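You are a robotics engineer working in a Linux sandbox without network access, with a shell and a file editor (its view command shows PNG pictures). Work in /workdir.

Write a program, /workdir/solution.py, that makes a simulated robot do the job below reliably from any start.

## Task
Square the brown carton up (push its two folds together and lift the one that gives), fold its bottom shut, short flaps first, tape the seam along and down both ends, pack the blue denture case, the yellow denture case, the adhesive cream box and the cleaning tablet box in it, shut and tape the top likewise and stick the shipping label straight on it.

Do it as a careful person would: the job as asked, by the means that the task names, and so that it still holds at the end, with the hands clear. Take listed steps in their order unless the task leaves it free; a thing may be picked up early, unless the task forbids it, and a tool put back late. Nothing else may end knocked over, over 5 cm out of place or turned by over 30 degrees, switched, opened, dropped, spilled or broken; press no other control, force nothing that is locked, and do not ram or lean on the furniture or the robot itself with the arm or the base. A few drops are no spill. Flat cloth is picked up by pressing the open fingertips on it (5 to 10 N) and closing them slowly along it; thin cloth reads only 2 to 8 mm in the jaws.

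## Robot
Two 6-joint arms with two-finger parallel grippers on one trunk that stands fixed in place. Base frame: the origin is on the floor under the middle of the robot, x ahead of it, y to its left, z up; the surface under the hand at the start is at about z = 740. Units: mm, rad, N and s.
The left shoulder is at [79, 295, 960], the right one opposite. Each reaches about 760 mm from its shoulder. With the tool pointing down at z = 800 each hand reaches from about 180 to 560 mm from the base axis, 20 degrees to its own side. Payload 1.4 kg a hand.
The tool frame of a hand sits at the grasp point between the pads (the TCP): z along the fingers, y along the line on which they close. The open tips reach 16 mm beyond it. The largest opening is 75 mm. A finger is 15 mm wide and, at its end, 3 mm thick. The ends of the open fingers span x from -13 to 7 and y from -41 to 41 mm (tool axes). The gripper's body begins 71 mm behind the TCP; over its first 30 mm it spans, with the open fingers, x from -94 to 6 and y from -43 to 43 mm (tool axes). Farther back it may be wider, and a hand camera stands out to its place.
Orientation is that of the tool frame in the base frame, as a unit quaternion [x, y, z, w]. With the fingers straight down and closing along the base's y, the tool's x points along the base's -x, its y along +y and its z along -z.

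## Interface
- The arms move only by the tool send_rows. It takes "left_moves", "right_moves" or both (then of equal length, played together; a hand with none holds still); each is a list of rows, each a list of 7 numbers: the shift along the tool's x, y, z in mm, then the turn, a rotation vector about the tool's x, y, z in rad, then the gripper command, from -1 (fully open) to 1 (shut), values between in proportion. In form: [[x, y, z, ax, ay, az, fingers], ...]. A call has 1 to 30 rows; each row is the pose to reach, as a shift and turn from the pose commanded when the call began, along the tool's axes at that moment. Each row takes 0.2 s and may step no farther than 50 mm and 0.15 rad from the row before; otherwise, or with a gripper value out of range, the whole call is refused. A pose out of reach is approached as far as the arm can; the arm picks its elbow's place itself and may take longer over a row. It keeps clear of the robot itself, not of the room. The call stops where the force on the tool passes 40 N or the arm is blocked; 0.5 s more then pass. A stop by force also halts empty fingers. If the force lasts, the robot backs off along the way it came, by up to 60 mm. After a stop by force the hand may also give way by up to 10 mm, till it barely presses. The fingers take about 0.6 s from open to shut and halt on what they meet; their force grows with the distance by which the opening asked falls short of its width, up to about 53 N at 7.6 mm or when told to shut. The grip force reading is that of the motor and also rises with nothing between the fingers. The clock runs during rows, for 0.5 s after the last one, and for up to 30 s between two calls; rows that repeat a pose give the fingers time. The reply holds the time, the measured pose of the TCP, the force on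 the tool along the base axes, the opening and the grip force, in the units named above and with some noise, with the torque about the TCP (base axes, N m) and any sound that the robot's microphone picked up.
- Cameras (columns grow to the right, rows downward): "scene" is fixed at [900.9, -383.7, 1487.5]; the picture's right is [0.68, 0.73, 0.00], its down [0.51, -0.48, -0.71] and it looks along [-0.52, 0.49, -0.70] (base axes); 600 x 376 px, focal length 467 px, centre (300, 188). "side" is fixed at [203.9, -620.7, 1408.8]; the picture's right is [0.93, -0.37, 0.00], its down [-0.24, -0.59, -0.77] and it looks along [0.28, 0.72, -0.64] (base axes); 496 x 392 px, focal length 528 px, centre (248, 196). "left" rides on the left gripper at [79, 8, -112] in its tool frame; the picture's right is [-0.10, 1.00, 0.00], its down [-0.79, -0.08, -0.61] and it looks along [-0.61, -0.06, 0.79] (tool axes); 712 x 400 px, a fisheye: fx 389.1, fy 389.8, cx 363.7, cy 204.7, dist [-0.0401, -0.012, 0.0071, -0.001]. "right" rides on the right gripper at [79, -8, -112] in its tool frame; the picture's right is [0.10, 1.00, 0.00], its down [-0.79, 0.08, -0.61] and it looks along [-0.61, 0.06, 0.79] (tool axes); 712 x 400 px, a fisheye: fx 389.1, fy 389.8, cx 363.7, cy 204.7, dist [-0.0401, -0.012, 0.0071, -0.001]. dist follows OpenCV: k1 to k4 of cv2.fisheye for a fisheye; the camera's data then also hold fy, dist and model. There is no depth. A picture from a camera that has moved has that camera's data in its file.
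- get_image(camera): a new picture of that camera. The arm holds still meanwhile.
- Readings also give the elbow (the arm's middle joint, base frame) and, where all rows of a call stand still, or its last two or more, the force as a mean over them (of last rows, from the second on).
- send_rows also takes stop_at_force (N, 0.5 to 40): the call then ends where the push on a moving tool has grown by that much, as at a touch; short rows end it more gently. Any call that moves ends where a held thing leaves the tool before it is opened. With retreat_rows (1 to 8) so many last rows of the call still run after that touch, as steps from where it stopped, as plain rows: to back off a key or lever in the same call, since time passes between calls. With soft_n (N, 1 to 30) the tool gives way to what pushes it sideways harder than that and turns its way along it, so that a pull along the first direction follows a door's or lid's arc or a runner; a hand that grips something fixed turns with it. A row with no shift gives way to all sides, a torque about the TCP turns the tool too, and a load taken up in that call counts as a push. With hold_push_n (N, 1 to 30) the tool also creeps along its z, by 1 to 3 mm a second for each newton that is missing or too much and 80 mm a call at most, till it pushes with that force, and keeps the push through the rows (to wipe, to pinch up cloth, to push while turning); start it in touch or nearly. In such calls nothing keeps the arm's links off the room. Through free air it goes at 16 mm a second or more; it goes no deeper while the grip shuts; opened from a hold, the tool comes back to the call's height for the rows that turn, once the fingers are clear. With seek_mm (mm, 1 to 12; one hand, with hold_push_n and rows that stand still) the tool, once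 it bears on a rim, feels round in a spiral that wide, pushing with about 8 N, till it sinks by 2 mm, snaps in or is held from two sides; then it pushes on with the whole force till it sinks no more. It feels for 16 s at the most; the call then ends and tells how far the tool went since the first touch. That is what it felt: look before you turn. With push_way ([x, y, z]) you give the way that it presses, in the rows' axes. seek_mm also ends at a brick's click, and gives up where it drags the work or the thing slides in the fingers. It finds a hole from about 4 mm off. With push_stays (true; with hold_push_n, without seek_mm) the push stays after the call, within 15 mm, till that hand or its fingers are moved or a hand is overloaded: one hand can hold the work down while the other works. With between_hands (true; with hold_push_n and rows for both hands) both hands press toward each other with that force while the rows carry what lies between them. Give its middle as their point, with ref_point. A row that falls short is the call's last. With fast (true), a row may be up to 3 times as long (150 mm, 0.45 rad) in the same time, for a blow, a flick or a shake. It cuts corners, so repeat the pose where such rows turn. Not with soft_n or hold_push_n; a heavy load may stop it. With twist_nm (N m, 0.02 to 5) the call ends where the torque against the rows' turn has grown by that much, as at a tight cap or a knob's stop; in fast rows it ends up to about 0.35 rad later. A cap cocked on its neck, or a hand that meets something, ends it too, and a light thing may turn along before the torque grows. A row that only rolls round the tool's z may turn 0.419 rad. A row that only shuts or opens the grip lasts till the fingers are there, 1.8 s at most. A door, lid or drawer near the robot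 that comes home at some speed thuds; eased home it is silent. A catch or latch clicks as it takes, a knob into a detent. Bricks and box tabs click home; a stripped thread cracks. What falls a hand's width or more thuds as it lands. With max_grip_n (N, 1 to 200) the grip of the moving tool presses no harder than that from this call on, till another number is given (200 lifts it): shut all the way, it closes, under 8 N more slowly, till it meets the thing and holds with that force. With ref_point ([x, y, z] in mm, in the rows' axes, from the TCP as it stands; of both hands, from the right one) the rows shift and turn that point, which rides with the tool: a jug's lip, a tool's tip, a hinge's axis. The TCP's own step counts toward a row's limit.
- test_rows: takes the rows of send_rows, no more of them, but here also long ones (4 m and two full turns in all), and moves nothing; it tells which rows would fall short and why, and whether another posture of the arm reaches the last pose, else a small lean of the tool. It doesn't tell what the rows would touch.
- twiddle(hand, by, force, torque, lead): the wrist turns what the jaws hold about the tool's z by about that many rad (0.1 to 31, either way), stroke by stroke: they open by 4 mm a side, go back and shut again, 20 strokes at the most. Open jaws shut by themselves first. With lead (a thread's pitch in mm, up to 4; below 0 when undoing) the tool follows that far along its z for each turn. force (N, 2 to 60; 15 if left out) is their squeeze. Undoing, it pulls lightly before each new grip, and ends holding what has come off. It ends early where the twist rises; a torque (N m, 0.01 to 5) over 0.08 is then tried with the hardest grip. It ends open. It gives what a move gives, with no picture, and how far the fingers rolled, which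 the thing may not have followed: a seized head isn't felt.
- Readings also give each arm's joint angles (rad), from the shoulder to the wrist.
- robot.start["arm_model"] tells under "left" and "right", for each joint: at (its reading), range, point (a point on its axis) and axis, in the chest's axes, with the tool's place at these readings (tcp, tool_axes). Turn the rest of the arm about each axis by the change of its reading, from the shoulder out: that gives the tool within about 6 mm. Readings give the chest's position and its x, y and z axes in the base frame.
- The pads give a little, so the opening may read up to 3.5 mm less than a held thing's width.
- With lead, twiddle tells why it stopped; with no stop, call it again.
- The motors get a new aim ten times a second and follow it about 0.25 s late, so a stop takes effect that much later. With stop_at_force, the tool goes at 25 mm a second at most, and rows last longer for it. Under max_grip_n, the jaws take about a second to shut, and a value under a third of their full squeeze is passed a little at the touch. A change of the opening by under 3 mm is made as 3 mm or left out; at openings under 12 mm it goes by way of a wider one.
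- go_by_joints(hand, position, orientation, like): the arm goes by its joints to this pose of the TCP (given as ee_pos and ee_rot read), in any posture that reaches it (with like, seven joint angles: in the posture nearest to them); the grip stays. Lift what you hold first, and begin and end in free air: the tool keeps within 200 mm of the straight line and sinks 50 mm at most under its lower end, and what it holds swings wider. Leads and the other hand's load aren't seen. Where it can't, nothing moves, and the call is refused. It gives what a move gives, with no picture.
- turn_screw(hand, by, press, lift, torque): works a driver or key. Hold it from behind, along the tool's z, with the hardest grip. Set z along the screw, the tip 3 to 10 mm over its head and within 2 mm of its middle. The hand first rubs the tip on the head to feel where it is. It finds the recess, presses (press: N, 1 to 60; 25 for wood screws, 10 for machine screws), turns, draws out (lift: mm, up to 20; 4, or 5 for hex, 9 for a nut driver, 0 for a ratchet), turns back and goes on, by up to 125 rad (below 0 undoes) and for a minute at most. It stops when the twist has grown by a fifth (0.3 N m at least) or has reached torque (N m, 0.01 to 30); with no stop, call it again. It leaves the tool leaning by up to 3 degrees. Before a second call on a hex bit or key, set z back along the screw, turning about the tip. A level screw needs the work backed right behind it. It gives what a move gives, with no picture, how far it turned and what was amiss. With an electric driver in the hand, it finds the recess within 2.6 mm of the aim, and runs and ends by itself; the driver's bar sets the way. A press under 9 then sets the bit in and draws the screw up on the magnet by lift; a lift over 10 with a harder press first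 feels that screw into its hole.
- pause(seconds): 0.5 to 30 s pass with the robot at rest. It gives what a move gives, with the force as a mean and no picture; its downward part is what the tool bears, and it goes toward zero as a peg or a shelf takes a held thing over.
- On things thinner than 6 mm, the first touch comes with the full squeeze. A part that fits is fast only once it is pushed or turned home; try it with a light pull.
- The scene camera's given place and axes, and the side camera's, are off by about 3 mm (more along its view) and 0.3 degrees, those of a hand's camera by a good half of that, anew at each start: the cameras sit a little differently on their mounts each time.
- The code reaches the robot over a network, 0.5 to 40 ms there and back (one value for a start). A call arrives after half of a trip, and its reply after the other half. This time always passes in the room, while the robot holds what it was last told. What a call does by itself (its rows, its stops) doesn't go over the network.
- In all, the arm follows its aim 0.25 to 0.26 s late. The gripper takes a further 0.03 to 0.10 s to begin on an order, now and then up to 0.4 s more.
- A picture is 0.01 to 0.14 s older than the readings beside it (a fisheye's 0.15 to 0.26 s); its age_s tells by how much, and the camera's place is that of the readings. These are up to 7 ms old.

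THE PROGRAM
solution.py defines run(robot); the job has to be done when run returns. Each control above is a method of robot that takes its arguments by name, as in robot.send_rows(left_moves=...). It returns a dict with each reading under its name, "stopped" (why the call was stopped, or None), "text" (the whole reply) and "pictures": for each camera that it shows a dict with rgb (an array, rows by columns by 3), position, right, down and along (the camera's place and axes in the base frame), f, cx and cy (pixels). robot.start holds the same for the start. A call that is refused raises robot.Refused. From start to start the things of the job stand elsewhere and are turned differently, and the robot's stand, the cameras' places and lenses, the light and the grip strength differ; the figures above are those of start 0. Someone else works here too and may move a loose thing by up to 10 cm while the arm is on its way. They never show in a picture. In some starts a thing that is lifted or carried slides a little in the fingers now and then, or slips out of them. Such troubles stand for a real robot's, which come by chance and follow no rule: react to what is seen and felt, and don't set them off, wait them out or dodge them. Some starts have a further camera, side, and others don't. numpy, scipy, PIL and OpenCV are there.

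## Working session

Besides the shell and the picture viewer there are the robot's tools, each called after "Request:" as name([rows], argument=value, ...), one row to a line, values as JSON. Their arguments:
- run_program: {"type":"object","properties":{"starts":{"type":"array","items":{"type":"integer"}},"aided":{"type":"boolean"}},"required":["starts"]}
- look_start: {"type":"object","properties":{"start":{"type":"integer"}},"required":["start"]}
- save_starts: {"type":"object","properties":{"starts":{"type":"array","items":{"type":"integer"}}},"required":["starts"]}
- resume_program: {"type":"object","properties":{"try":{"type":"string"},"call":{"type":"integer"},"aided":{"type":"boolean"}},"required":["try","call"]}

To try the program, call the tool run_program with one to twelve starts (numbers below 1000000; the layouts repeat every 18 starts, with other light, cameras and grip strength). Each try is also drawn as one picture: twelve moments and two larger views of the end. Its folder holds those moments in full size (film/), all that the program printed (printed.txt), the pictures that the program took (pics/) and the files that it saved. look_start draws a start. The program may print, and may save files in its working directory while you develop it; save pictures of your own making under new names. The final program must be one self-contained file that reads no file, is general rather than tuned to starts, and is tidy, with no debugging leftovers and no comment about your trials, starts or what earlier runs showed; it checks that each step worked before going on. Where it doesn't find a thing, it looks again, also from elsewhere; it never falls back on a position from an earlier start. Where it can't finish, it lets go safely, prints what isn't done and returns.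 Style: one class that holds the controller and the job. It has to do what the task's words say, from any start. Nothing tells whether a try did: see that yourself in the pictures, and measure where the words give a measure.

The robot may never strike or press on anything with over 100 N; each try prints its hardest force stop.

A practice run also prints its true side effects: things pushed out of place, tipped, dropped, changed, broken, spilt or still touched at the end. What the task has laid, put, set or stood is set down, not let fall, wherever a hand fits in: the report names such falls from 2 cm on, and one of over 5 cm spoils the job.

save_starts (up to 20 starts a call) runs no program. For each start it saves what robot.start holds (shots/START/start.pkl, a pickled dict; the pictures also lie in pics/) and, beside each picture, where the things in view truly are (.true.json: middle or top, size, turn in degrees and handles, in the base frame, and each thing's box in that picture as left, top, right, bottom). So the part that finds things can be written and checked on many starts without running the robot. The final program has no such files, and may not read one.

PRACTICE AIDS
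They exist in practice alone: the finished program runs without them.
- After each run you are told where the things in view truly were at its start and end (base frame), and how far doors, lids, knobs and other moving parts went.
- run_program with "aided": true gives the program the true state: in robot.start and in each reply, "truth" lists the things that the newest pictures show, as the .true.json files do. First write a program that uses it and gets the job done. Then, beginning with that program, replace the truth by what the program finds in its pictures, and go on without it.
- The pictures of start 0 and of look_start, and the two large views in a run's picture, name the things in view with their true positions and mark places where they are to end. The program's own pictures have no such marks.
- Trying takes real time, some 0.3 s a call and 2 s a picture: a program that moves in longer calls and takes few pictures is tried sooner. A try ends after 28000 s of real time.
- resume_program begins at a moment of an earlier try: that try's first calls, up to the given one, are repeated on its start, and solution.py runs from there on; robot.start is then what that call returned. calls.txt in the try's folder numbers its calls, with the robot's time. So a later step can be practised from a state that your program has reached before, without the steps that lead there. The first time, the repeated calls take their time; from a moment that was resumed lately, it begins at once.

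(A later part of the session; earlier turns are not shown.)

```bash
cd /workdir; sed -n 621,1130p final.py
```

```text
def entry(eye, rays, box):
    """At which share of each ray the box begins."""
    start, half = (np.float32(v)[..., None] for v in (apply(back(box[1]), eye - box[0]), box[2]))
    pace = 1 / (np.float32(back(box[1])) @ np.float32(rays.T) + 1e-9)
    middle, depth = -start * pace, half * abs(pace)
    near, far = np.moveaxis(middle - depth, -2, 0), np.moveaxis(middle + depth, -2, 0)
    first, last = np.maximum(np.maximum(*near[:2]), near[2]), np.minimum(np.minimum(*far[:2]), far[2])
    return np.where((first < last) & (first > 0), first, np.inf)


def meeting(eye, rays, boxes):
    return least(*(entry(eye, rays, box) for box in boxes)) < np.inf


def matches(views):
    """Rows of two views' numbers and a ray of each toward what seems the same spot."""
    sift, seen, found = cv2.SIFT_create(1000, contrastThreshold=0.02), [], []
    for i, view in enumerate(views):
        grey = cv2.cvtColor(view["rgb"], cv2.COLOR_RGB2GRAY)
        keys, marks = sift.detectAndCompute(grey, cv2.erode(view["clear"], np.ones((7, 7))))
        if len(keys) > 9:
            marks = np.sqrt(marks / marks.sum(1, keepdims=True))
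            rays = to_rays(view, np.array([key.pt for key in keys]) - 0.25)
            for j, other_marks, other_rays in seen:
                unlike = 1 - marks @ other_marks.T
                best, two = unlike.argmin(1), np.partition(unlike, 1, 1)[:, :2]
                sure = (unlike.argmin(0)[best] == np.arange(len(marks))) & (two[:, 0] < 0.64 * two[:, 1])
                pairs = np.c_[np.full((len(rays), 2), (i, j)), rays, other_rays[best]][sure]
                found.append(pairs[::len(pairs) // 60 + 1])
            seen.append((i, marks, rays))
    return np.vstack(found)


def crossing(eyes, axes, pairs):
    """By how many pixels the paired rays miss each other, and whether they meet at a likely place."""
    i, j = pairs[:, :2].T.astype(int)
    one, other, base = apply(axes[i], pairs[:, 2:5]), apply(axes[j], pairs[:, 5:]), eyes[j] - eyes[i]
    normal = np.cross(one, other)
    square = (normal ** 2).sum(1) + 1e-9
    far = np.array([(np.cross(base, ray) * normal).sum(1) / square for ray in (other, one)])
    miss = 390 * (normal * base).sum(1) / np.sqrt(square) / (np.hypot(*far) + 1e-9)
    return miss, (far > 80).all(0) & (far < 1200).all(0) & (square > 0.01)


class Packer:
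    """The controller of both arms, and the job."""

    def __init__(self, robot):
        self.robot, self.now = robot, robot.start
        self.home = {hand: self.angles(hand) for hand in HANDS}
        # How the arms and cameras are off from what they read.
        self.error = {hand: arm_error(hand, self.home[hand]) for hand in HANDS}
        self.mount = {hand: within(inverse(chain(hand, self.home[hand])[0]), camera_pose(self.now["pictures"][hand]))
                      for hand in HANDS}
        self.offset = {camera: np.zeros(3) for camera in self.now["pictures"] if camera not in HANDS}
        self.grey = {}
        # Each hand's last command, and the true pose that it aims at.
        self.sent = {hand: self.reading(hand) for hand in HANDS}
        self.goal = {hand: self.pose(hand) for hand in HANDS}
        self.opening = {hand: min(self.now[hand + "_opening"], 75) for hand in HANDS}
        # What leads the command past the goal: corrections, the joints' friction, a push, and a force across that.
        self.bias = {hand: np.zeros(6) for hand in HANDS}
        self.drag = {hand: np.zeros(6) for hand in HANDS}
        self.push = {hand: (np.zeros(3), TIP) for hand in HANDS}
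        self.rub = {hand: np.zeros(3) for hand in HANDS}
        self.held, self.seat, self.carried, self.weight = {}, {}, {}, {}
        # The things' poses and boxes; what is in and on the carton, its flaps' angles, and how far it is out of square.
        self.at, self.things = {}, {}
        self.load, self.upper, self.lower, self.shear = {}, np.zeros(4), np.zeros(4), -88
        self.maybe = []  # how else the carton may lie, if the last move failed
        self.bench = self.station = level(420, 110, 0)
        self.gun_home, self.higher, self.heard = None, 1, ""
        for hand in HANDS:
            self.hold(hand, None)

    # The arms

    def call(self, name, **arguments):
        self.now = {**self.now, **getattr(self.robot, name)(**arguments)}
        self.heard += "".join(line for line in self.now["text"].splitlines() if line.startswith("heard"))

    def reading(self, hand):
        return vec(*self.now[hand + "_ee_pos"]), Rotation.from_quat(self.now[hand + "_ee_rot"]).as_matrix()

    def angles(self, hand):
        return deg(np.delete(self.now[hand + "_joint angles"], 2))

    def lag(self, hand):
        return solve(hand, self.sent[hand])[0] - self.angles(hand)

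    def link_angles(self, hand):
        """The motors' angles, less what the gears give under the load."""
        lag = self.lag(hand)
        return self.angles(hand) - 0.04 * lag - vec(0.12, 0, 0, 0, 0, 0) * np.tanh(10 * lag)

    def pose(self, hand):
        return true_pose(hand, self.link_angles(hand), self.error[hand])

    def point(self, hand, spot=TIP):
        return within(self.pose(hand), (spot, EYE))[0]

    def behind(self, hand):
        return size(self.pose(hand)[0] - self.goal[hand][0])

    def torque(self, hand, q, load):
        return apply(jacobian(hand, q, load[1])[..., :3], load[0])

    def resume(self, hand):
        """Makes the pose where the hand stands its command again."""
        place, axes = self.sent[hand] = self.reading(hand)
        orientation = Rotation.from_matrix(axes).as_quat()
        with contextlib.suppress(self.robot.Refused):
            self.call("go_by_joints", hand=hand, position=place.tolist(), orientation=orientation.tolist())
        self.goal[hand], self.bias[hand] = self.pose(hand), np.zeros(6)

    def command(self, hand, path):
        """The joint angles to ask for, led past the path by as much as friction and loads hold the arm back."""
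        q, drags = motor_angles(hand, joined(self.goal[hand], path), self.error[hand])[0], []
        for change in np.diff(q, axis=0):
            self.drag[hand] = np.clip(self.drag[hand] + change / 0.2, -1, 1)
            drags.append(self.drag[hand])
        loads = self.weight[hand], (self.push[hand][0] + self.rub[hand], self.push[hand][1])
        torque = sum(self.torque(hand, q, load) for load in loads)
        lead = self.bias[hand] + (torque + 0.75 * friction(q, torque) * (drags[:1] + drags)) / STIFFNESS
        lead += times(np.linspace(1, 0, len(q)) ** 2, solve(hand, self.sent[hand])[0] - q[0] - lead[0])
        self.goal[hand] = row(path, -1)
        return np.clip(q + lead, JOINT_LOW + 0.3, JOINT_HIGH - 0.3)

    def send(self, paths, **options):
        """Plays the paths' rows; tells whether nothing stopped them."""
        commands = {hand: self.command(hand, path) for hand, path in paths.items()}
        counts = np.max([strides(chain(hand, q)[0], 45, 8) for hand, q in commands.items()], 0).astype(int) + 1
        marks = np.concatenate([k + np.arange(1, n + 1) / n for k, n in enumerate(counts)])
        for part in np.array_split(marks, -(-len(marks) // 30)):
            moves = {}
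            for hand, q in commands.items():
                path = chain(hand, vec(*(np.interp(part, np.arange(len(q)), joint) for joint in q.T)))[0]
                place, axes = within(inverse(self.sent[hand]), path)
                fingers = np.full(len(part), 1 - self.opening[hand] / 37.5)
                moves[hand + "_moves"] = np.c_[place, rad(spun(axes)), fingers].tolist()
                self.sent[hand] = row(path, -1)
            self.call("send_rows", **moves, **options)
            if self.now["stopped"] or "out of reach" in self.now["text"]:
                let_go = "left the tool" in self.now["text"]
                for hand in HANDS if self.now["stopped"] else paths:
                    self.resume(hand)
                reached = sum(size(rows(path)[0] - self.goal[hand][0]) for hand, path in paths.items()).argmin()
                rest = {hand: row(path, slice(reached, None)) for hand, path in paths.items()}
                return let_go and self.send(rest, **options)
        return True

    def spaced(self, paths, step):
        """The paths from the hands' goals on, with equal numbers of rows at most one step apart."""
        count = max(len(rows(path)[0]) for path in paths.values())
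        ways = {hand: joined(self.goal[hand], row(path, np.minimum(np.arange(count), len(rows(path)[0]) - 1)))
                for hand, path in paths.items()}
        steps = np.max([strides(way, step, min(step / 2.5, 7)) for way in ways.values()], 0).astype(int) + 1
        leg, share = np.repeat(np.arange(count), steps), np.concatenate([np.arange(1, n + 1) / n for n in steps])
        return {hand: between(row(way, leg), row(way, leg + 1), share) for hand, way in ways.items()}

    def move(self, step=15, **paths):
        return self.send(self.spaced(paths, step))

    def correct(self, hand):
        """Leads the arm on by what it still lacks of its goal; while it pushes, only by a force across the push."""
        q, (force, spot) = self.link_angles(hand), self.push[hand]
        lack = motor_angles(hand, self.goal[hand], self.error[hand])[0] - q
        if force.any():
            motion, plane = jacobian(hand, q, spot)[:, :3], np.linalg.svd(force[None])[2][1:]
            motion = motion @ plane.T
            compliance = motion.T @ (motion / STIFFNESS[:, None])
            rub = plane @ self.rub[hand] + 0.7 * np.linalg.solve(compliance, lack @ motion)
            self.rub[hand] = rub @ plane / max(1, size(rub) / 12)
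        else:
            torque = STIFFNESS * (self.bias[hand] + 0.8 * lack)
            self.bias[hand] = torque / max(1, *np.abs(torque / MOST_TORQUE)) / STIFFNESS

    def settle(self, *hands, rounds=2):
        for _ in range(rounds):
            for hand in hands:
                self.correct(hand)
            self.send({hand: self.goal[hand] for hand in hands})

    def follow(self, step=8, **paths):
        """Goes along the paths row by row, and corrects the arms after each. It ends where one is held back."""
        paths = self.spaced(paths, step)
        for k in range(len(next(iter(paths.values()))[0])):
            if not self.send({hand: row(path, k) for hand, path in paths.items()}) or max(map(self.behind, paths)) > 25:
                return False
            for hand in paths:
                self.correct(hand)
        return True

    def press(self, hand, force, spot=TIP):
        self.push[hand], self.rub[hand] = (np.array(force, float), spot), self.rub[hand] * np.any(force)

    def relax(self, *hands):
        for hand in hands:
            self.push[hand], self.rub[hand], self.bias[hand] = (np.zeros(3), TIP), np.zeros(3), np.zeros(6)

    def give_way(self, hand, most):
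        """Takes the command back to the hand, if something holds that back by more than the most."""
        if self.behind(hand) > most:
            self.move(**{hand: self.pose(hand)})

    def jaws(self, hand, opening, **options):
        self.opening[hand] = opening
        self.send({hand: row(self.goal[hand], [0] * 5)}, **options)
        return self.now[hand + "_opening"]

    def hold(self, hand, name, seat=(np.zeros(3), EYE)):
        """Notes what the hand carries, and how that sits in it."""
        self.held[hand], self.seat[hand], self.things[name] = name, seat, []
        self.carried[hand] = np.c_[spheres_at(seat, BULKS[name])]
        self.weight[hand] = GUN_WEIGHT * (name == "gun") * EZ, within(seat, (18 * EX, EYE))[0]

    def grips(self, hand):
        return self.now[hand + "_opening"] > 12

    def holding(self, hand, path):
        """The tool's path that takes what it carries along that path."""
        return within(path, inverse(self.seat[hand]))

    def lay(self, hand, pose):
        """Sets what the hand carries down on the table."""
        name, grip = self.held[hand], self.holding(hand, pose)
        way = shifted(grip, vec(*way_out(name, pose), vec(70, 62, 4)))
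        self.travel(hand, row(way, 0))
        self.follow(15, **{hand: row(way, [1, 2])})
        self.hold(hand, None)
        self.relax(hand)
        self.move(5, **{hand: grip})
        self.jaws(hand, min(self.now[hand + "_opening"] + 34, 75), max_grip_n=200)
        self.move(**{hand: withdrawn(grip, 70)})
        self.put(name, pose)

    # Keeping clear

    def spheres(self, hand, path, opening=0, laden=True):
        """Spheres that cover the arm and its load along a path, the fingertips first, and its margin to the limits."""
        path = rows(path)
        q, margin = motor_angles(hand, path, self.error[hand])
        finger = FINGER + (0, opening / 2, 0, 0)
        fingers = np.stack([finger, finger * (1, -1, 1, 1)], 1).reshape(-1, 4)
        tool = np.vstack([fingers, PALM] + [self.carried[hand]] * laden)
        _, axes, (shoulder, elbow, fourth, wrist) = chain(hand, q + self.error[hand][:6])
        forearm = -230 * (axes @ turn(EY, -q[..., 3]))[..., 2]
        arm = [(wrist - 62 * axes[..., 0], 42), ((wrist + fourth) / 2 - 45 * axes[..., 0], 30),
               (elbow, 67), (0.4 * shoulder + 0.6 * elbow, 38)]
        arm += [(fourth + share * forearm, 43) for share in np.linspace(0, 1, 5)]
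        links = np.stack([centre for centre, _ in arm], -2) + self.error[hand][6:9]
        centres = np.concatenate([path[0][..., None, :] + tool[:, :3] @ back(path[1]), links], -2)
        return centres, np.r_[tool[:, 3], [radius for _, radius in arm]], margin

    def standing(self, hand):
        return self.spheres(hand, self.goal[hand], self.opening[hand])

    def room(self, *without):
        return TRUNK + [box for name, boxes in self.things.items() if name not in without for box in boxes]

    def put(self, name, pose):
        self.at[name], self.things[name] = pose, [within(pose, box) for box in HULLS[name]]

    def put_carton(self, pose, upper=None):
        """Notes where the carton is, and how the flaps at the end that its z points to stand."""
        self.upper = self.upper if upper is None else vec(*upper)
        below = 48 + 70 * cos(self.lower.min())
        half = vec(97 + 70 * abs(sin(self.shear)), 3 + 70 * cos(self.shear), 24 + below / 2)
        bulk = within(pose, (vec(0, 0, 24 - below / 2), EYE, half))
        self.at["carton"], self.things["carton"] = pose, [bulk, *panels(pose, self.shear, self.upper)[1::3]]

    def gaps(self, spheres, boxes, arms=(), table=TABLE):
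        """For each pose, the least distance from the limits, the table, the boxes and other arms."""
        return least(2.5 * spheres[2] - 5, (spheres[0][..., 2] - spheres[1]).min(-1) - table,
                     *(box_gap(spheres, box).min(-1) for box in boxes), *(sphere_gap(spheres, arm) - 6 for arm in arms))

    def slant_gaps(self, spheres, *boxes):
        """The same for boxes that the fingertips touch: near the tips, a small distance counts for more."""
        share = np.clip(size(spheres[0] - spheres[0][..., :4, :].mean(-2, keepdims=True)) / 150, 0.05, 1)
        return least(*((box_gap(spheres, box) / share)[..., TIP_SPHERES:].min(-1) for box in boxes))

    def plan_pair(self, arm, *bounds):
        """For each hand, the parameters at which arm gives it the best score, with its spheres clear of the other's."""
        ways, others = {}, []
        for hand in HANDS * 2:
            def score(*way):
                spheres, own = arm(hand, *way)
                return own + least(30, *(sphere_gap(spheres, other).min(-1) for other in others)) - 30

            ways[hand], _ = search(score, *bounds, crowd=64)
            others = [arm(hand, *ways[hand][:, None, None])[0]]
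        return ways

    def travel(self, hand, pose, opening=None, tries=2):
        """Goes through free air, along a curve of the joints that keeps clear of everything."""
        opening = self.opening[hand] if opening is None else opening
        boxes, other = self.room(), [self.standing(OTHER[hand])]
        first, last = motor_angles(hand, joined(self.goal[hand], pose), self.error[hand])[0]

        def curve(bulge, count=int(24 + abs(last - first).max() / 6)):
            t, bulge = np.linspace(0, 1, count)[:, None], vec(*bulge)
            q = first + (last - first) * t + 3 * t * (1 - t) * ((1 - t) * bulge[..., :6] + t * bulge[..., 6:])
            return true_pose(hand, np.clip(q, JOINT_LOW, JOINT_HIGH), self.error[hand])

        def score(*bulge):
            path = curve(bulge)
            gaps = self.gaps(self.spheres(hand, path, max(opening, self.opening[hand])), boxes, other)
            run = np.cumsum(size(np.diff(path[0], axis=-2, prepend=path[0][..., :1, :])), -1)
            wanted = least(35, gaps[..., :1] + run / 4, gaps[..., -1:] + (run[..., -1:] - run) / 4)
            cost = np.abs(vec(*bulge)).sum((-1, -2)) / 25 + run[..., -1] / 100
            return ((gaps - wanted) * 50 / (wanted.clip(5) + 15)).min(-1) - cost

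        bulge, best = np.zeros(12), score(*np.zeros((12, 1, 1)))[0]
        for reach in (20, 45, 80):
            if best < -9 - reach / 10:
                wider = search(score, *[(-reach, reach)] * 12, crowd=48, rounds=10)
                bulge, best = max((bulge, best), wider, key=lambda found: found[1])
        if best < -100 or self.gaps(self.spheres(hand, pose, opening), boxes, other) < -25:
            raise RuntimeError(f"the {hand} arm finds no way")
        self.relax(hand)
        self.opening[hand] = opening
        path = curve(bulge, 201)
        pace = (self.gaps(self.spheres(hand, path, opening), boxes, other)[1:] / 35).clip(0.35, 1)
        spent = np.cumsum(strides(path, 28, 6) / pace + 0.015)
        marks = np.searchsorted(spent, np.linspace(0, spent[-1], int(spent[-1]) + 1)[1:]) + 1
        self.send({hand: row(path, marks)})
        self.give_way(hand, 45)
        if apart(self.goal[hand], pose) > 30:
            if tries == 1:
                raise RuntimeError(f"the {hand} arm is stopped on its way")
            self.travel(hand, pose, tries=tries - 1)

    def travel_both(self, poses, opening):
        def gap(hand):
            return sphere_gap(self.spheres(hand, poses[hand], opening), self.standing(OTHER[hand])).min()

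        first = max(HANDS, key=gap)
        self.make_way(first, poses[first])
        for hand in first, OTHER[first]:
            self.travel(hand, poses[hand], opening)

    def make_way(self, hand, path, *avoid):
        """Takes the other hand aside if it is near this one's path, the way there, or those spheres."""
        ends = motor_angles(hand, joined(self.goal[hand], row(path, 0)), self.error[hand])[0]
        midway = true_pose(hand, np.linspace(*ends, 5)[2:4], self.error[hand])
        avoid = *avoid, self.spheres(hand, joined(midway, path), 45)
        if min(sphere_gap(all_of(spheres), self.standing(OTHER[hand])).min() for spheres in avoid) < 58:
            self.watch(OTHER[hand], self.at["carton"][0], *avoid, far=450)

    # Seeing

    def lens(self, hand, q, error):
        place, axes = self.mount[hand]
        return within(true_pose(hand, q, error), (place + error[11:14], spin(error[14:]) @ axes))

    def view(self, camera):
        """The camera's latest picture at its true pose, with the arms marked as hiding what is behind them."""
        view = view_of(camera, self.now["pictures"][camera])
        if camera in HANDS:
            read = solve(camera, within(view["pose"], inverse(self.mount[camera])))[0]
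            view["angles"] = read + self.link_angles(camera) - self.angles(camera)
            view["pose"] = self.lens(camera, view["angles"], self.error[camera])
            finger = FINGER_RIM + (0, self.now[camera + "_opening"] / 2, 0)
            for rim in finger, finger * (1, -1, 1), PALM_RIM:
                cover_hull(view, self.point(camera, rim))
            view["clear nearby"] = view["clear"].copy()
        else:
            view["pose"] = shifted(view["pose"], self.offset[camera])
        for hand in HANDS:
            centres, radii, _ = self.spheres(hand, self.pose(hand), self.now[hand + "_opening"])
            own = 2 * len(FINGER) + len(PALM)
            shown = slice(own, own + len(self.carried[hand])) if hand == camera else slice(None)
            cover_spheres(view, centres[0, shown], radii[shown] + 7)
        return view

    def look(self, *cameras):
        self.call("pause", seconds=0.5)
        views = []
        for camera in cameras or (*HANDS, *self.offset):
            self.call("get_image", camera=camera)
            views.append(self.view(camera))
        return views

    def balance(self, views):
        """Finds each camera's grey from how it shows the flat carton."""
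        points = within(self.bench, (vec(*np.mgrid[-170:130:8, -220:220:8], 10).reshape(-1, 3), EYE))[0]
        for camera in {view["camera"] for view in views}:
            seen = [colour(view, to_pixels(view, points)) for view in views if view["camera"] == camera]
            rgb = np.vstack(seen + [np.tile(70 * CARD, (9, 1))])
            red, green, blue = rgb.T
            brown = (red > blue + 30) & (red > 1.25 * blue) & (red < 2.1 * blue) & (red < 1.35 * green)
            self.grey[camera] = np.median(rgb[brown], 0) / CARD

    def hiding(self, name):
        """The boxes that may hide the thing, with what is in and on the carton."""
        load = [within(within(self.at["carton"], pose), HULLS[other][-1]) for other, pose in self.load.items()]
        return self.room(name) + [grown(box, 4) for box in load]

    def sight(self, view, points, hiding):
        """The colours at those points, and whether they are in plain view."""
        pixels, rays, grey = to_pixels(view, points), points - view["pose"][0], self.grey[view["camera"]]
        unhidden = [entry(view["pose"][0], rays, box) > 1 for box in hiding]
        plain = np.all([sample(view["clear"], pixels) > 0.99, *unhidden], 0)
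        return np.minimum(colour(view, pixels) / grey, 250 / grey.max()), plain

    def find(self, name, model, views):
        """The place and turn at which the thing's colour best fills its outline and no more, as seen from above."""
        boxes, room = model(0, 0, np.arange(0, 360, 10)), self.hiding(name)
        top = max(np.max(box[0][..., 2] + apply(abs(box[1]), box[2])[..., 2]) for box in boxes)
        grid = within(self.bench, (vec(*np.mgrid[-270:401:5, -470:471:5], top - TABLE - 3), EYE))[0]
        votes, count = -0.3, 0.6
        for view in views:
            rgb, plain = self.sight(view, grid.reshape(-1, 3), room)
            votes, count = votes + plain * likeness(rgb, name), count + plain
        chart, near = np.float32(votes / count).reshape(grid.shape[:2]), vec(*np.mgrid[-210:211:5, -210:211:5], 0)
        masks = np.float32(meeting(1e5 * EZ, near.reshape(-1, 3) - 1e5 * EZ, boxes)).reshape(-1, *near.shape[:2])
        rings = [cv2.dilate(mask, None, iterations=3) - mask for mask in masks]
        filled = np.array([cv2.filter2D(chart, -1, mask / mask.sum() - 0.6 * ring / ring.sum())
                           for mask, ring in zip(masks, rings)])
        k, i, j = np.argwhere(filled == filled[:, 20:-20, 20:-20].max())[0]
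        return *grid[i, j, :2], wrap(10 * k + heading(self.bench[1][:, 0]))

    def fit(self, name, model, guess, spans, views, hiding=None):
        """The model's parameters at which its boxes best cover the thing's colour, and how well they do."""
        guess, spans, chance = vec(*guess), vec(*spans), np.random.default_rng(0)
        best, hiding = guess, self.hiding(name) if hiding is None else hiding

        def samples(reach, blur=4, count=2400):
            boxes = model(*(best + reach * spans * chance.uniform(-1, 1, (count // len(model(*best)), len(best)))).T)
            shares = chance.uniform(-2, 2, (len(boxes), count // len(boxes), 3)).clip(-1, 1)
            points = np.vstack([box[0] + apply(box[1], share * box[2]) for box, share in zip(boxes, shares)])
            points += chance.normal(0, blur, points.shape)
            for view in views:
                rgb, plain = self.sight(view, points, hiding)
                if plain.sum() > 9:
                    eye, worth = view["pose"][0], 1 if view["camera"] in HANDS else 0.5
                    yield eye, points[plain] - eye, worth * likeness(rgb[plain], name)

        for reach in 1, 1, 0.5, 0.25, 0.12, 0.06:
            seen = list(samples(reach))
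            for step in reach * np.diag(spans)[spans > 0]:
                tried = best + np.linspace(-1, 1, 9)[:, None] * step
                boxes = model(*tried.T)
                cover = sum(meeting(eye, rays, boxes) @ like for eye, rays, like in seen)
                best = tried[np.argmax(cover - 8 * size((tried - guess) / (spans + 1e-9)) ** 2)]
        boxes = [shifted(box, 2 * CORNERS) for box in model(*best)]
        seen = [(meeting(eye, rays, boxes).mean(0), like) for eye, rays, like in samples(0, 9)]
        inside, outside = (sum(like[hit == side].sum() for hit, like in seen)
                           / (30 + sum(abs(like[hit == side]).sum() for hit, like in seen)) for side in (1, 0))
        return best, (inside - outside) / 2

    def find_bench(self, views, near, span):
        """Finds the bench by its edges, and with it what stands round it."""
        def score(x, y, yaw):
            bench, total = level(x, y, yaw), 0
            for view, (rim, across) in itertools.product(views, BENCH_RIMS):
                pixels = [to_pixels(view, within(bench, (rim + side * width * across, EYE))[0]) for side in (-1, 1)]
                step = np.subtract(*(np.log(colour(view, side) + 10) for side in pixels))
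                contrast = np.clip(5 * step - 4 * step.mean(-1, keepdims=True), -0.3, 0.3)
                plain = least(*(sample(view["clear"], side) for side in pixels))
                total = total + size(times(plain, contrast).mean(-2))
            return total

        for width, reach in (20, span), (7, (20, 20, 4)):
            near = search(score, *zip(np.subtract(near, reach), np.add(near, reach)))[0]
        self.bench = level(*near)
        self.things.update({name: [within(self.bench, box)] for name, box in FURNITURE.items()})
        self.balance(views)
        return near

    def watch(self, hand, target, *avoid, far=400):
        """Brings a free hand to its own side, clear of those spheres, with its camera on the target."""
        room = self.room()
        others = [(centres, radii + 15) for centres, radii in map(all_of, (self.standing(OTHER[hand]), *avoid))]

        def score(away, *lean):
            pose = aimed(target, away, leaning(*lean))
            off = size(within(pose, (LENS, EYE))[0] - target - far * vec(-0.35, 0.5 * SIDE[hand], 0.8))
            gap = self.gaps(self.spheres(hand, pose, 75), room, others)
            return (least(gap, 45) - off / 8 - abs(lean[2]) / 10)[:, 0]

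        (away, *lean), _ = search(score, (far - 60, far + 200), (-30, 70), (-60, 60), (-120, 120), crowd=48)
        self.travel(hand, aimed(target, away, leaning(*lean)), 75)

    def survey(self, hand):
        """Pictures of the table from postures that differ as much as they can."""
        low, high = (-40, -200, 270, -50, -70, -180), (160, 240, 420, 80, 70, 180)
        u, v, far, *lean = np.random.default_rng(0).uniform(low, high, (5000, 6)).T
        poses = aimed(within(self.bench, (vec(u, v, 0), EYE))[0], far, leaning(*lean), 28)
        free = np.flatnonzero(self.gaps(self.spheres(hand, poses), self.room(), [self.standing(OTHER[hand])]) > 35)
        q, chosen, views = motor_angles(hand, poses, self.error[hand])[0], [free[0]], []
        while len(chosen) < 14:
            chosen.append(free[size((q[free, None] - q[chosen]) * (2, 2, 2, 1.5, 1.5, 1)).min(1).argmax()])
        while chosen:
            nearest = chosen.pop(abs(q[chosen] - self.angles(hand)).max(1).argmin())
            self.travel(hand, row(poses, nearest), 0)
            views += self.look(hand)
        return views

    def calibrate(self, views):
        """Finds the arms' errors, and the wrist's play in each view, at which the rays to the same spots meet best."""
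        pairs, q = matches(views), np.reshape([view["angles"] for view in views], (2, -1, 6))

        def lenses(shares):
            poses = []
            for hand, angles, share in zip(HANDS, q.copy(), shares.reshape(2, -1)):
                self.error[hand] = arm_error(hand, self.home[hand], share[:len(USUAL_ERROR)])
                angles[:, 3:] += 0.12 * share[len(USUAL_ERROR):].reshape(-1, 3)
                poses.append(self.lens(hand, angles, self.error[hand]))
            return joined(*poses)
```

```bash
cd /workdir; sed -n 1131,1620p final.py
```

```text
        steps = np.eye(2 * len(USUAL_ERROR) + 3 * len(views))
        shares = np.zeros(len(steps))
        for blur in 25, 12, 6, 3, 1.5, 0.8, 0.8:
            miss, likely = crossing(*lenses(shares), pairs)
            weight = likely / (blur + miss ** 2 / blur)
            changes = np.array([crossing(*lenses(shares + step / 1000), pairs)[0] - miss for step in steps])
            slopes = changes * 1000 * weight
            shares -= np.linalg.solve(slopes @ slopes.T + steps, slopes @ (miss * weight) + shares)
        for view, *pose in zip(views, *lenses(shares)):
            view["pose"] = pose

    def get_bearings(self):
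        """Looks the table over, learns from the pictures how the arms are off, and finds everything."""
        self.things, views = {}, self.look(*HANDS, "scene")
        self.balance(views)
        x, y, yaw = self.find("carton", flat_panels, views)
        flat = self.fit("carton", flat_panels, (x, y, wrap(yaw, 180)), (25, 25, 8), views)[0]
        bench = self.find_bench(views, flat + (24, 14, -5), (35, 40, 20))
        self.things["clutter"], views = [within(self.bench, (vec(100, 0, 0), EYE, vec(260, 420, 80)))], []
        for hand in HANDS:
            self.watch(OTHER[hand], self.on_top(0, -230 * SIDE[hand]))
            views += self.survey(hand)
        self.calibrate(views)
        self.goal = {hand: self.pose(hand) for hand in HANDS}
        self.watch("right", self.on_top(0, -230))
        del self.things["clutter"]
        fixed = self.look(*self.offset)
        self.balance(views + fixed)
        flat, quality = self.fit("carton", flat_panels, flat, (35, 35, 8), views)
        if quality < FAINT:
            raise RuntimeError("the carton isn't found")
        for view in fixed:
            seen, quality = self.fit("carton", flat_panels, flat, (20, 20, 0), [view])
            self.offset[view["camera"]] = (flat - seen) * (quality > SEEN and size(flat - seen) < 25)
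        self.find_bench(views[::2], bench, (35, 40, 12))
        unseen = [name for name in ("label", "gun", *GOODS) if not self.spot(name, views)]
        self.put_carton(lying(level(*flat), 2))
        for name in unseen:
            with contextlib.suppress(RuntimeError):
                self.seek(name)

    def on_top(self, u, v):
        return self.bench[0] + self.bench[1] @ vec(u, v, 0)

    def on_bench(self, spheres):
        """How far the spheres stay behind the table's near edge."""
        return ((spheres[0] - self.bench[0]) @ self.bench[1][:, 0]).min((-1, -2)) - BENCH_EDGE

    def best_fit(self, name, model, guesses, spans, views):
        """The first good fit near one of the guesses or, failing that, wherever the thing shows best."""
        anywhere = ((*self.find(name, lambda *place: model(*place, *guess[3:]), views), *guess[3:])
                    for guess in guesses)
        fits = []
        for guess in itertools.chain(guesses, anywhere):
            fits.append(self.fit(name, model, guess, spans, views))
            if fits[-1][1] > WELL_SEEN and len(fits) >= len(guesses):
                break
        return max(fits, key=lambda found: found[1])

    def spot(self, name, views):
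        """Notes where a loose thing lies; tells whether it is seen."""
        def pose(x, y, yaw):
            return level(x, y, yaw, TABLE + SHAPES[name][1])

        known, spans = placing(self.at.get(name, self.bench)), (15, 15, 60 if name in GOODS else 20)
        (x, y, yaw), quality = self.best_fit(name, lambda *place: shape(name, pose(*place)), [known], spans, views)
        if quality > GLIMPSED or name not in self.at:
            self.put(name, pose(x, y, known[2] + wrap(yaw - known[2], 360 if name == "gun" else 180)))
        return quality > GLIMPSED

    def spot_carton(self, views):
        """Notes how the carton stands or lies, with its shear and its upper flaps; tells whether it is seen."""
        states = [(self.at["carton"], self.shear), *self.maybe]
        stances = np.array([pose[1] for pose, _ in states])
        ends = vec(*(49 + 70 * cos(flaps.min()) for flaps in (self.lower, self.upper))).clip(51)

        def pose(x, y, yaw, state, shear):
            axes = stances[np.int32(state)]
            half = vec(98.5, 3.5 + 70 * cos(shear), ends[np.int32(axes[..., 2, 2] < 0)])
            return vec(x, y, TABLE + (abs(axes[..., 2, :]) * half).sum(-1)), turn(EZ, wrap(yaw, 180)) @ axes

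        def model(*state):
            return panels(pose(*state[:5]), state[4], state[5:], self.lower)

        guesses = [(*place[:2], 0, state, shear, *self.upper) for state, ((place, _), shear) in enumerate(states)]
        spans = 25, 25, 12, 0, 20, *[25 * (stances[0, 2, 2] > 0.9)] * 4
        found, quality = self.best_fit("carton", model, guesses, spans, views)
        if quality > SEEN:
            self.shear, self.maybe = found[4] if found[4] > -82 else -88, []
            self.put_carton(pose(*found[:4], self.shear), found[5:])
        return quality > SEEN

    def seek(self, name):
        """Looks for the thing with the free hands, where it is expected and then over the whole table."""
        free = [hand for hand in HANDS if not self.push[hand][0].any() and not self.held[hand]]
        for target, far in (self.at[name][0], 400), *((self.on_top(60, v), 500) for v in (0, -200, 200)):
            for hand in sorted(free, key=lambda hand: SIDE[hand] * (self.goal[hand][0] - target)[1]):
                self.watch(hand, target, far=far)
            views = self.look()
            if self.spot_carton(views) if name == "carton" else self.spot(name, views):
                return views
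        raise RuntimeError(f"the {name} isn't found")

    def approach(self, name, plan):
        """Brings a hand to the start of a plan for a loose thing, anew if that has moved.
        Gives the plan, with its path set by a last look."""
        for _ in range(5):
            before, (hand, opening, path, *rest) = self.at[name], plan()
            self.make_way(hand, path)
            self.travel(hand, row(path, 0), opening)
            if not self.spot(name, self.look(hand)):
                self.seek(name)
            if apart(before, self.at[name]) < 16:
                if apart(self.goal[hand], row(path, 0)) > 5:
                    self.travel(hand, row(path, 0), opening)
                return hand, within(self.at[name], within(inverse(before), path)), *rest
        raise RuntimeError(f"the {name} doesn't stay in its place")

    def insist(self, attempt, done, trouble, tries=3):
        """Makes the attempt and looks at the carton, until it is done."""
        while not done():
            if not tries:
                raise RuntimeError(trouble)
            attempt()
            self.seek("carton")
            tries -= 1

    def check_grip(self, *hands):
        if min(self.now[hand + "_opening"] for hand in hands) < 1.2:
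            raise RuntimeError("a flap isn't in the jaws")

    # Squaring

    def plan_squaring(self, flat):
        """Where the fingertips take the two folds, to where the carton is slid while flat, how far it is slid when
        half open, and how the hands lean."""
        room, first = self.room("carton"), 90 + self.shear
        usual = np.clip((flat[0] - self.on_top(0, -114)) @ flat[1][:, 1], 70 * (first == 2), 110)

        def score(along, ahead, yaw, slide, *leans):
            place, gaps = within(flat, level(ahead, 10, yaw, 0)), []
            for hand, lean in zip(HANDS, (leans[:2], leans[2:])):
                path = joined(at_fold(flat, hand, along, lean, first, out=vec(12, -10)),
                              at_fold(place, hand, along, lean, vec(first, 60, 138), slide * vec(0, 1, 1)))
                gaps.append(self.gaps(self.spheres(hand, path, FOLD_JAWS[hand]), room, table=TABLE - 30).min(-1))
            tube = within(place, (vec(0, 70 - slide * vec(0, 1), 74), EYE))
            upright, slid = (outline(row(tube, [k]), vec(118, 97, 74)) for k in (0, 1))
            hoisting = tube[0][:, 1, 0] - 118 * tube[1][:, 0, 0, 0] - 268
            open_room = least(clearance(upright, TRUNK[:1]), clearance(slid, room) - 10, 8)
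            flat_room = least(clearance(outline(shifted(place, 20 * EZ), vec(118, 165, 0), 9), room), 0)
            off = abs(vec(along, ahead, yaw, slide, *leans) - (0, 0, 0, usual, 10, -30, 20, 20))
            cost = off @ (0.12, 0.25, 0.5, 0.15, 0.2, 0.6, 0.2, 0.6)
            return least(*gaps, 12) + open_room + least(hoisting, 0) * 0.6 + flat_room / 2 - cost[:, 0]

        shifts = np.array([(0, 60), (-20, 20)]) * (first < 20)
        bounds = (-38, 20), *shifts, (0, 200), (3, 35), (-34, -22), (3, 40), (14, 24)
        (along, ahead, yaw, slide, *leans), _ = search(score, *bounds, rounds=14)
        return along, within(flat, level(ahead, 10, yaw, 0)), slide, dict(zip(HANDS, (leans[:2], leans[2:])))

    def square(self):
        """Pushes the folds together, lifts the right one, and takes it well past square, as the card springs back.
        If that fold doesn't give, it is taken higher the next time, and if it slips off, lower."""
        def lie():
            return *self.at["carton"][0][:2], heading(-self.at["carton"][1][:, 2]), 90 + self.shear

        for _ in range(3):
            flat = flat_under(*lie())
            along, place, slide, leans = self.plan_squaring(flat)
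            above = {hand: at_fold(flat, hand, along, leans[hand], lie()[3], out=25, up=50) for hand in HANDS}
            self.travel_both(above, 0)
            views = self.look()
            if self.spot_carton(views) and apart(flat, flat_under(*lie())) < 20:
                break
        # Each hand goes by its own camera. The left one stands a little off its fold, till the carton is slid up to it.
        fits = [self.fit("carton", flat_panels, lie(), (12, 12, 0, 0), [view])[0] for view in views[:2]]
        flats = {hand: within(flat_under(*found), (10 * EY, EYE)) for hand, found in zip(HANDS, fits)}
        first, raised = 90 + self.shear, {}

        def hands(*state, up=0, only=HANDS, **out):
            return {hand: at_fold(flats[hand], hand, along, leans[hand], *state, up=up + raised.get(hand, 0), **out)
                    for hand in only}

        def squeeze(angle, force):
            self.press("left", place[1] @ vec(0, -0.95 * force, -1), FOLD_SPOT["left"])
            self.press("right", place[1] @ vec(0, force, -force * np.tan(rad(angle / 3))), FOLD_SPOT["right"])
            sent = self.move(10, **hands(angle))
            gap = size(np.subtract(*(self.point(hand, FOLD_SPOT[hand]) for hand in HANDS)))
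            return gap if sent else 0

        def opened():
            _, across, up = np.subtract(*(self.point(hand, FOLD_SPOT[hand]) for hand in HANDS)) @ place[1]
            return heading(vec(across - 190, -up))

        def on_table(hand, axes):
            point = within(flats[hand], (vec(along, 180 * SIDE[hand] - 10, 0), EYE))[0]
            return tool_at(point, axes, vec(7, 3 * SIDE[hand], 16))

        touching = {hand: on_table(hand, pose[1]) for hand, pose in hands(only=HANDS[:1 + (first == 2)]).items()}
        self.follow(25, **{hand: shifted(pose, times(vec(25, 18), EZ)) for hand, pose in touching.items()})
        self.move(4, **touching)
        for hand in touching:
            self.press(hand, -4 * EZ)
        self.move(**touching)
        raised.update({hand: np.clip(self.pose(hand)[0][2] - pose[0][2], 0, 2) for hand, pose in touching.items()})
        raised["right"] = raised["right"] + self.higher if first == 2 else -5
        self.relax("right")
        self.move(right=joined(shifted(self.goal["right"], 20 * EZ), hands(first, out=35, up=12)["right"]))
        self.opening["right"] = FOLD_JAWS["right"]
        self.follow(6, **hands(first, out=vec(22, 13, -3), only=["right"]))
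        squeeze(first, min(8, 1 / sin(first)))
        flats.update(left=place, right=place)
        if first < 20:
            width = squeeze(first, 10)
            for angle, force in (14, 10), (18, 15), (21, 17), (24, 20), (27, 23), (28, 26), (28, 29):
                gap = squeeze(angle, force)
                if gap < max(width - 0.3 - force / 4.3, 310):
                    break
                self.correct("right")
            self.higher += 1.5 if force > 20 else -1.5 * (gap < 300)
        self.rub["right"] = np.zeros(3)
        for angle, force in (25, 15), (32, 11.5), (40, 8.5), (50, 6), (60, 3.5):
            if angle > min(opened() + 3, max(first, 59)) and not 255 < squeeze(angle, force) < 335 - angle / 2.5:
                self.relax(*HANDS)
                self.move(**hands(angle, out=vec(10, 30), up=vec(10, 50)))
                self.maybe = [(lying(place, rest), rest - 90) for rest in (20, 60)]
                return
        self.relax("left")
        raised["left"] += 10
        raised["right"] -= 5 * (first == 2)
        self.press("right", 2 * place[1][:, 1], FOLD_SPOT["right"])
        self.follow(20, **hands(np.clip(opened() - 3, 60, 75), vec(0, 0, slide), out=vec(4, 0, 0)))
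        self.follow(25, **hands(vec(75, 90, 100), slide))
        self.press("right", place[1] @ vec(0, 2, -6), FOLD_SPOT["right"])
        self.settle("right", rounds=1)
        self.move(**hands(100, slide, out=vec(20, 70), up=vec(50, 200), only=["left"]))
        self.press("right", place[1] @ vec(0, 2, -4), FOLD_SPOT["right"])
        self.move(10, **hands(vec(110, 120, 130, 138), slide, up=3, only=["right"]))
        self.call("pause", seconds=12)
        self.relax("right")
        self.move(10, **hands(vec(135, 120, 105, 90, 85), slide, up=vec(10, 10, 10, 10, 60), only=["right"]))
        place = within(place, (-slide * EY, EYE))
        self.shear, self.maybe = 0, [(lying(place, rest), rest - 90) for rest in (10, 50)]
        self.put_carton(lying(place, 90))

    def square_up(self):
        self.insist(self.square, lambda: self.shear > -9, "the carton doesn't come square", 5)

    def plan_hoisting(self):
        """The hand, and its path, that takes the lying carton by its uppermost bottom flap and stands it on end."""
        carton, room, plans = self.at["carton"], self.room("carton"), []
        tilt, drawn, lift = np.array([(0, 0, 0), (15, 0, 0), (30, 0.1, 6), (44, 0.55, 15),
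                                      (57, 1, 15), (68, 1, 6), (79, 1, 3), (90, 1, 1)]).T
        edge = vec(0, -73.5, -118)

        def paths(side, bend, slant, along, last, ahead):
            pivot = within(carton, (edge + times(drawn * (191.5 - ahead), EZ), EYE))[0] + times(lift, EZ)
            tube = tool_at(pivot, carton[1] @ turn(EX, -tilt), edge)
            grips = flap_grip(tube, 90, tilt - np.clip(tilt + 0.65 * bend - 4, bend, last), slant, along, 48, side)
            entering = flap_grip(carton, 90, self.upper[1], slant, along, 45)[0], grips[1][..., :1, :, :]
            return tube, joined(withdrawn(entering, vec(60, 0)), grips, withdrawn(row(grips, [-1]), 70))

        for hand, side in itertools.product(HANDS, (-1, 1)):
            def score(bend, slant, along, last, ahead):
                tube, path = paths(side, bend, slant, along, last, ahead)
                entering = self.spheres(hand, row(path, [0, 1]), 75)
                spare = least(self.gaps(self.spheres(hand, path, 20), room).min(-1),
                              clearance(entering, room + [flap(carton, facing, 0) for facing in (0, 180)]) + 8,
                              clearance(outline(row(tube, slice(2, None)), TUBE), room) + 18,
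                              self.on_bench(outline(row(tube, [-1]), TUBE, 2)) + 15, 30)
                cost = bend / 3 + abs(slant) / 10 + abs(along) / 6 + abs(last - 86 - 0.65 * bend) / 4 + abs(ahead) / 15
                return spare - cost[:, 0]

            way, best = search(score, (15, 52), (-55, 55), (-40, 40), (85, 115), (-40, 60), crowd=48)
            plans.append((best, hand, *paths(side, *way)))
        return max(plans, key=lambda plan: plan[0])[1:]

    def hoist(self):
        self.square_up()
        hand, tube, path = self.plan_hoisting()
        self.make_way(hand, path, outline(tube, TUBE))
        self.travel(hand, row(path, 0), 75)
        self.follow(20, **{hand: row(path, 1)})
        self.opening[hand] = 0
        self.move(6, **{hand: row(path, [2, 2, 2])})
        self.check_grip(hand)
        for k in range(3, 10):
            self.move(12, **{hand: row(path, k)})
            self.correct(hand)
        self.relax(hand)
        self.jaws(hand, 36)
        self.move(**{hand: row(path, -1)})
        self.maybe = [(self.at["carton"], self.shear)]
        self.put_carton(within(row(tube, -1), (np.zeros(3), turn(EZ, 180))), np.zeros(4))

    def stand_up(self):
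        self.insist(self.hoist, lambda: self.at["carton"][1][2, 2] > 0.9, "the carton doesn't stand on its end")

    # Folding

    def carton_room(self, x, y, yaw):
        """How much room the standing carton has on its way to that place."""
        *pose, half = body(self.at["carton"], 118)
        way = between(pose, level(x, y, yaw, pose[0][2]), vec(0.3, 0.65, 1))
        return least(box_room(way, half, self.room("carton")), self.on_bench(outline(row(way, [-1]), half, 2)) + 30)

    def set_carton(self, target):
        """One hand takes the standing carton by a long flap and sets it there."""
        share, lift, out = np.array([(0, 0, 110), (0, 0, 52), (0, 4, 52), (0.33, 4, 52),
                                     (0.67, 4, 52), (1, 4, 52), (1, 0, 52), (1, 0, 115)]).T
        way, room, plans = shifted(between(self.at["carton"], target, share), times(lift, EZ)), self.room("carton"), []
        for hand, facing, side in itertools.product(HANDS, FACINGS[1::2], (-1, 1)):
            def gripping(slant, along):
                return flap_grip(way, facing, self.upper[facing // 90], slant, along, out, side)

            def score(slant, along):
                spheres = self.spheres(hand, gripping(slant, along), 45)
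                short_flaps = map(flap, [way] * 2, FACINGS[::2], self.upper[::2])
                spare = least(self.gaps(spheres, room).min(-1), clearance(spheres, short_flaps) + 10, 25)
                return spare - (abs(slant) / 8 + abs(along) / 4)[:, 0]

            grip, best = search(score, (-60, 60), (-50, 50), crowd=24, rounds=4)
            plans.append((best, hand, gripping(*grip)))
        best, hand, path = max(plans, key=lambda plan: plan[0])
        self.make_way(hand, path, outline(way, TUBE))
        self.travel(hand, row(path, 0), 45)
        self.follow(20, **{hand: row(path, 1)})
        self.jaws(hand, 0)
        self.check_grip(hand)
        self.move(10, **{hand: row(path, slice(2, 7))})
        self.settle(hand)
        self.jaws(hand, 30)
        self.move(**{hand: row(path, -1)})
        self.put_carton(target)

    def bring_carton(self, target):
        self.insist(lambda: self.set_carton(target), lambda: apart(self.at["carton"], target) < 25,
                    "the carton doesn't get to its place")

    def spread_long_flaps(self):
        """Bends both long flaps outward, so that they are out of the short ones' way."""
        carton, first = self.at["carton"], dict(zip(HANDS, self.upper[1::2]))
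        room = self.room("carton") + self.things["carton"][1::2]

        def gripping(hand, slant, along, side):
            angles = vec(first[hand], first[hand], -42, SPREAD, SPREAD)
            return flap_grip(carton, 90 * SIDE[hand], angles, slant, along, vec(105, 52, 52, 52, 110), side)

        def arm(hand, *way):
            spheres = self.spheres(hand, gripping(hand, *way), 36)
            return spheres, least(self.gaps(spheres, room), 20).min(-1) - np.abs(vec(*way)).sum((-1, -2)) / 40

        ways = self.plan_pair(arm, (-50, 50), (-50, 50), (-1, 1))

        def hands(k):
            return {hand: row(gripping(hand, *way), k) for hand, way in ways.items()}

        self.travel_both(hands(0), 45)
        self.settle(*HANDS, rounds=1)
        self.move(8, **hands(1))
        self.opening.update(left=0, right=0)
        self.move(**hands([1] * 4))
        self.check_grip(*HANDS)
        self.move(**hands(2))
        self.relax(*HANDS)
        self.move(**hands(3))
        self.opening.update(left=30, right=30)
        self.move(**hands([3, 3, 3, 3, 4]))
        self.put_carton(carton, (self.upper[0], SPREAD, self.upper[2], SPREAD))

    def open_wide(self):
        self.insist(self.spread_long_flaps, lambda: self.upper[1::2].max() < -6, "the long flaps don't stay out")

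    def fold_short_flaps(self):
        """A hand to each flap, so that their pushes cancel. They go well past level, as the card springs back."""
        self.bring_carton(self.taping_place())
        self.open_wide()
        carton, facing = self.at["carton"], {"left": 0, "right": 180}
        room = self.room("carton") + self.things["carton"][2::2]
        folding, out = np.r_[-20, -32, np.linspace(-20, 121, 13)], np.r_[92, 62, np.linspace(53, 47, 13)]

        def pushing(hand, x, y, roll, dx, dy):
            share = np.linspace(0, 1, 15)
            axes = leaning(x + share * dx + (out - 60).clip(0) / 3, y + share * dy, roll)
            return tool_at(on_flap(carton, facing[hand], folding, 0, out), axes)

        def arm(hand, *way):
            spheres = self.spheres(hand, pushing(hand, *way))
            flaps = [flap(carton, end, folding.clip(-5)) for end in (0, 180)]
            gaps = least(self.gaps(spheres, room), self.slant_gaps(spheres, *flaps), 18)
            return spheres, gaps.min(-1) - (np.hypot(*way[:2]) / 5 + np.hypot(*way[3:]) / 30)[:, 0]

        ways = self.plan_pair(arm, (-40, 60), (-60, 60), (-180, 180), (-30, 30), (-30, 30))

        def hands(k):
            return {hand: row(pushing(hand, *way), k) for hand, way in ways.items()}

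        self.travel_both(hands(0), 0)
        self.follow(25, **hands([0, 1]))
        for k, angle in enumerate(folding[2:], 2):
            for hand in HANDS:
                self.press(hand, -np.clip(angle / 3, 0, 4.5) * flap(carton, facing[hand], angle)[1][:, 0])
            if not self.follow(20, **hands(k)):
                break
        self.call("pause", seconds=8)
        self.relax(*HANDS)
        self.move(20, **hands([*range(k, min(k, 5), -1), 0]))
        self.put_carton(carton, np.where((1, 0, 1, 0), 0.6 * max(angle, 0), self.upper))

    def roll_right_flap(self, target):
        """The right hand sets the carton to the target by its right flap, and rolls that over the short flaps while
        the left hand keeps them down. Gives its grip, which it keeps."""
        carton, room, (_, other, _, spread) = self.at["carton"], self.room("carton"), self.upper
        rolled = np.linspace(spread, 60, 4)

        def spanning(sideways, lean, across):
            axes = turn(EX, sideways) @ turn(EY, lean) @ frame(-EZ, EX)
            return within(target, tool_at(vec(0, across, np.full(4, 42)), axes))

        def score(slant, along, *span):
            free = joined(flap_grip(carton, -90, spread, slant, along, vec(100, 52)),
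                          flap_grip(target, -90, 44, slant, along, vec(52, 115)))
            right = self.spheres("right", flap_grip(target, -90, rolled, slant, along), 4)
            left = self.spheres("left", spanning(*span), 75)
            coming = self.spheres("left", withdrawn(spanning(*span), vec(0, 24, 50, 125)), 75)
            spare = least(self.gaps(self.spheres("right", free, 45), room).min(-1),
                          self.gaps(right, room, [left]).min(-1), self.gaps(coming, room).min(-1),
                          clearance(right, [body(target), flap(target, 90, -2)]) + 11,
                          clearance(coming, [flap(target, 90, other)]) + 5,
                          clearance(left, [flap(target, -90, rolled)]) + 5, 20)
            return spare - (abs(along / 20) + abs(span[0] + 29) / 6 + abs(span[1] / 3) + abs(span[2] / 20))[:, 0]

        way, _ = search(score, (50, 84), (-76, -35), (-37, 10), (-4, 4), (0, 40))
        grip, holding = way[:2], row(spanning(*way[2:]), 0)
        taking, rolling = flap_grip(carton, -90, spread, *grip, vec(100, 52)), flap_grip(target, -90, rolled, *grip)
        self.make_way("right", joined(row(taking, 0), row(rolling, 0)))
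        self.travel("right", row(taking, 0), 45)
        self.follow(20, right=row(taking, 1))
        self.jaws("right", 0)
        self.check_grip("right")
        self.move(10, right=shifted(joined(self.goal["right"], row(rolling, [0, 0])), times(vec(3, 3, 0), EZ)))
        self.settle("right")
        self.put_carton(target)
        if spread < 15:
            self.travel("left", withdrawn(holding, 125), 75)
            if not (self.follow(25, left=withdrawn(holding, 25)) and self.follow(10, left=holding)):
                raise RuntimeError("the left hand doesn't get down to the short flaps")
            self.settle("left", rounds=1)
            if not self.follow(16, left=holding, right=row(rolling, [1, 2, 3])):
                self.relax(*HANDS)
                self.move(right=row(rolling, 0))
                raise RuntimeError("the right flap doesn't fold")
            self.relax("left")
            self.move(left=withdrawn(holding, 125))
        self.put_carton(target, (80, other, 80, 60))
        return grip

    def fold_left_flap(self, grip):
        """The left hand pushes the last flap over, while the right, in that grip on its own flap, holds against it."""
        carton, room, first = self.at["carton"], self.room("carton"), self.upper[1]
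        folding = np.linspace(first - 20, 97, 12)
        yielding = flap_grip(carton, -90, np.interp(folding, (-5, 15, 35), (60, 52, 43)), *grip)

        def pushing(along, x, y, roll, dx, dy):
            share = np.linspace(0, 1, 12)
            return tool_at(on_flap(carton, 90, folding, along, 52), leaning(x + share * dx, y + share * dy, roll))

        def score(*way):
            left, right = self.spheres("left", pushing(*way)), self.spheres("right", yielding, 4)
            pushed = flap(carton, 90, folding.clip(first - 5))
            gaps = least(self.gaps(left, room, [right]), self.slant_gaps(left, pushed), 18)
            return gaps.min(-1) - (abs(way[0]) / 10 + np.hypot(*way[1:3]) / 6 + np.hypot(*way[4:]) / 30)[:, 0]

        way, _ = search(score, (-70, 0), (-40, 60), (-60, 60), (-180, 180), (-30, 30), (-30, 30))
        path = pushing(*way)
        self.travel("left", shifted(row(path, 0), carton[1] @ vec(0, 20, 50)), 0)
        self.follow(30, left=shifted(row(path, 0), 15 * carton[1][:, 1]))
        for k, angle in enumerate(folding):
            force = np.clip((angle - first) / 3, 0, 5.7) * flap(carton, 90, angle)[1][:, 0]
            self.press("left", -force)
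            self.press("right", force * (1, 1, 0))
            self.move(20, left=row(path, k), right=row(yielding, k))
            self.correct("left")
            if self.behind("right") > 30:
                self.relax(*HANDS)
                self.move(left=row(path, np.arange(k, -1, -1)), right=row(yielding, k))
                raise RuntimeError("the left flap doesn't fold")
        self.relax("right")
        self.jaws("right", 25)
        self.move(right=flap_grip(carton, -90, vec(40, 25), *grip, 115))
```

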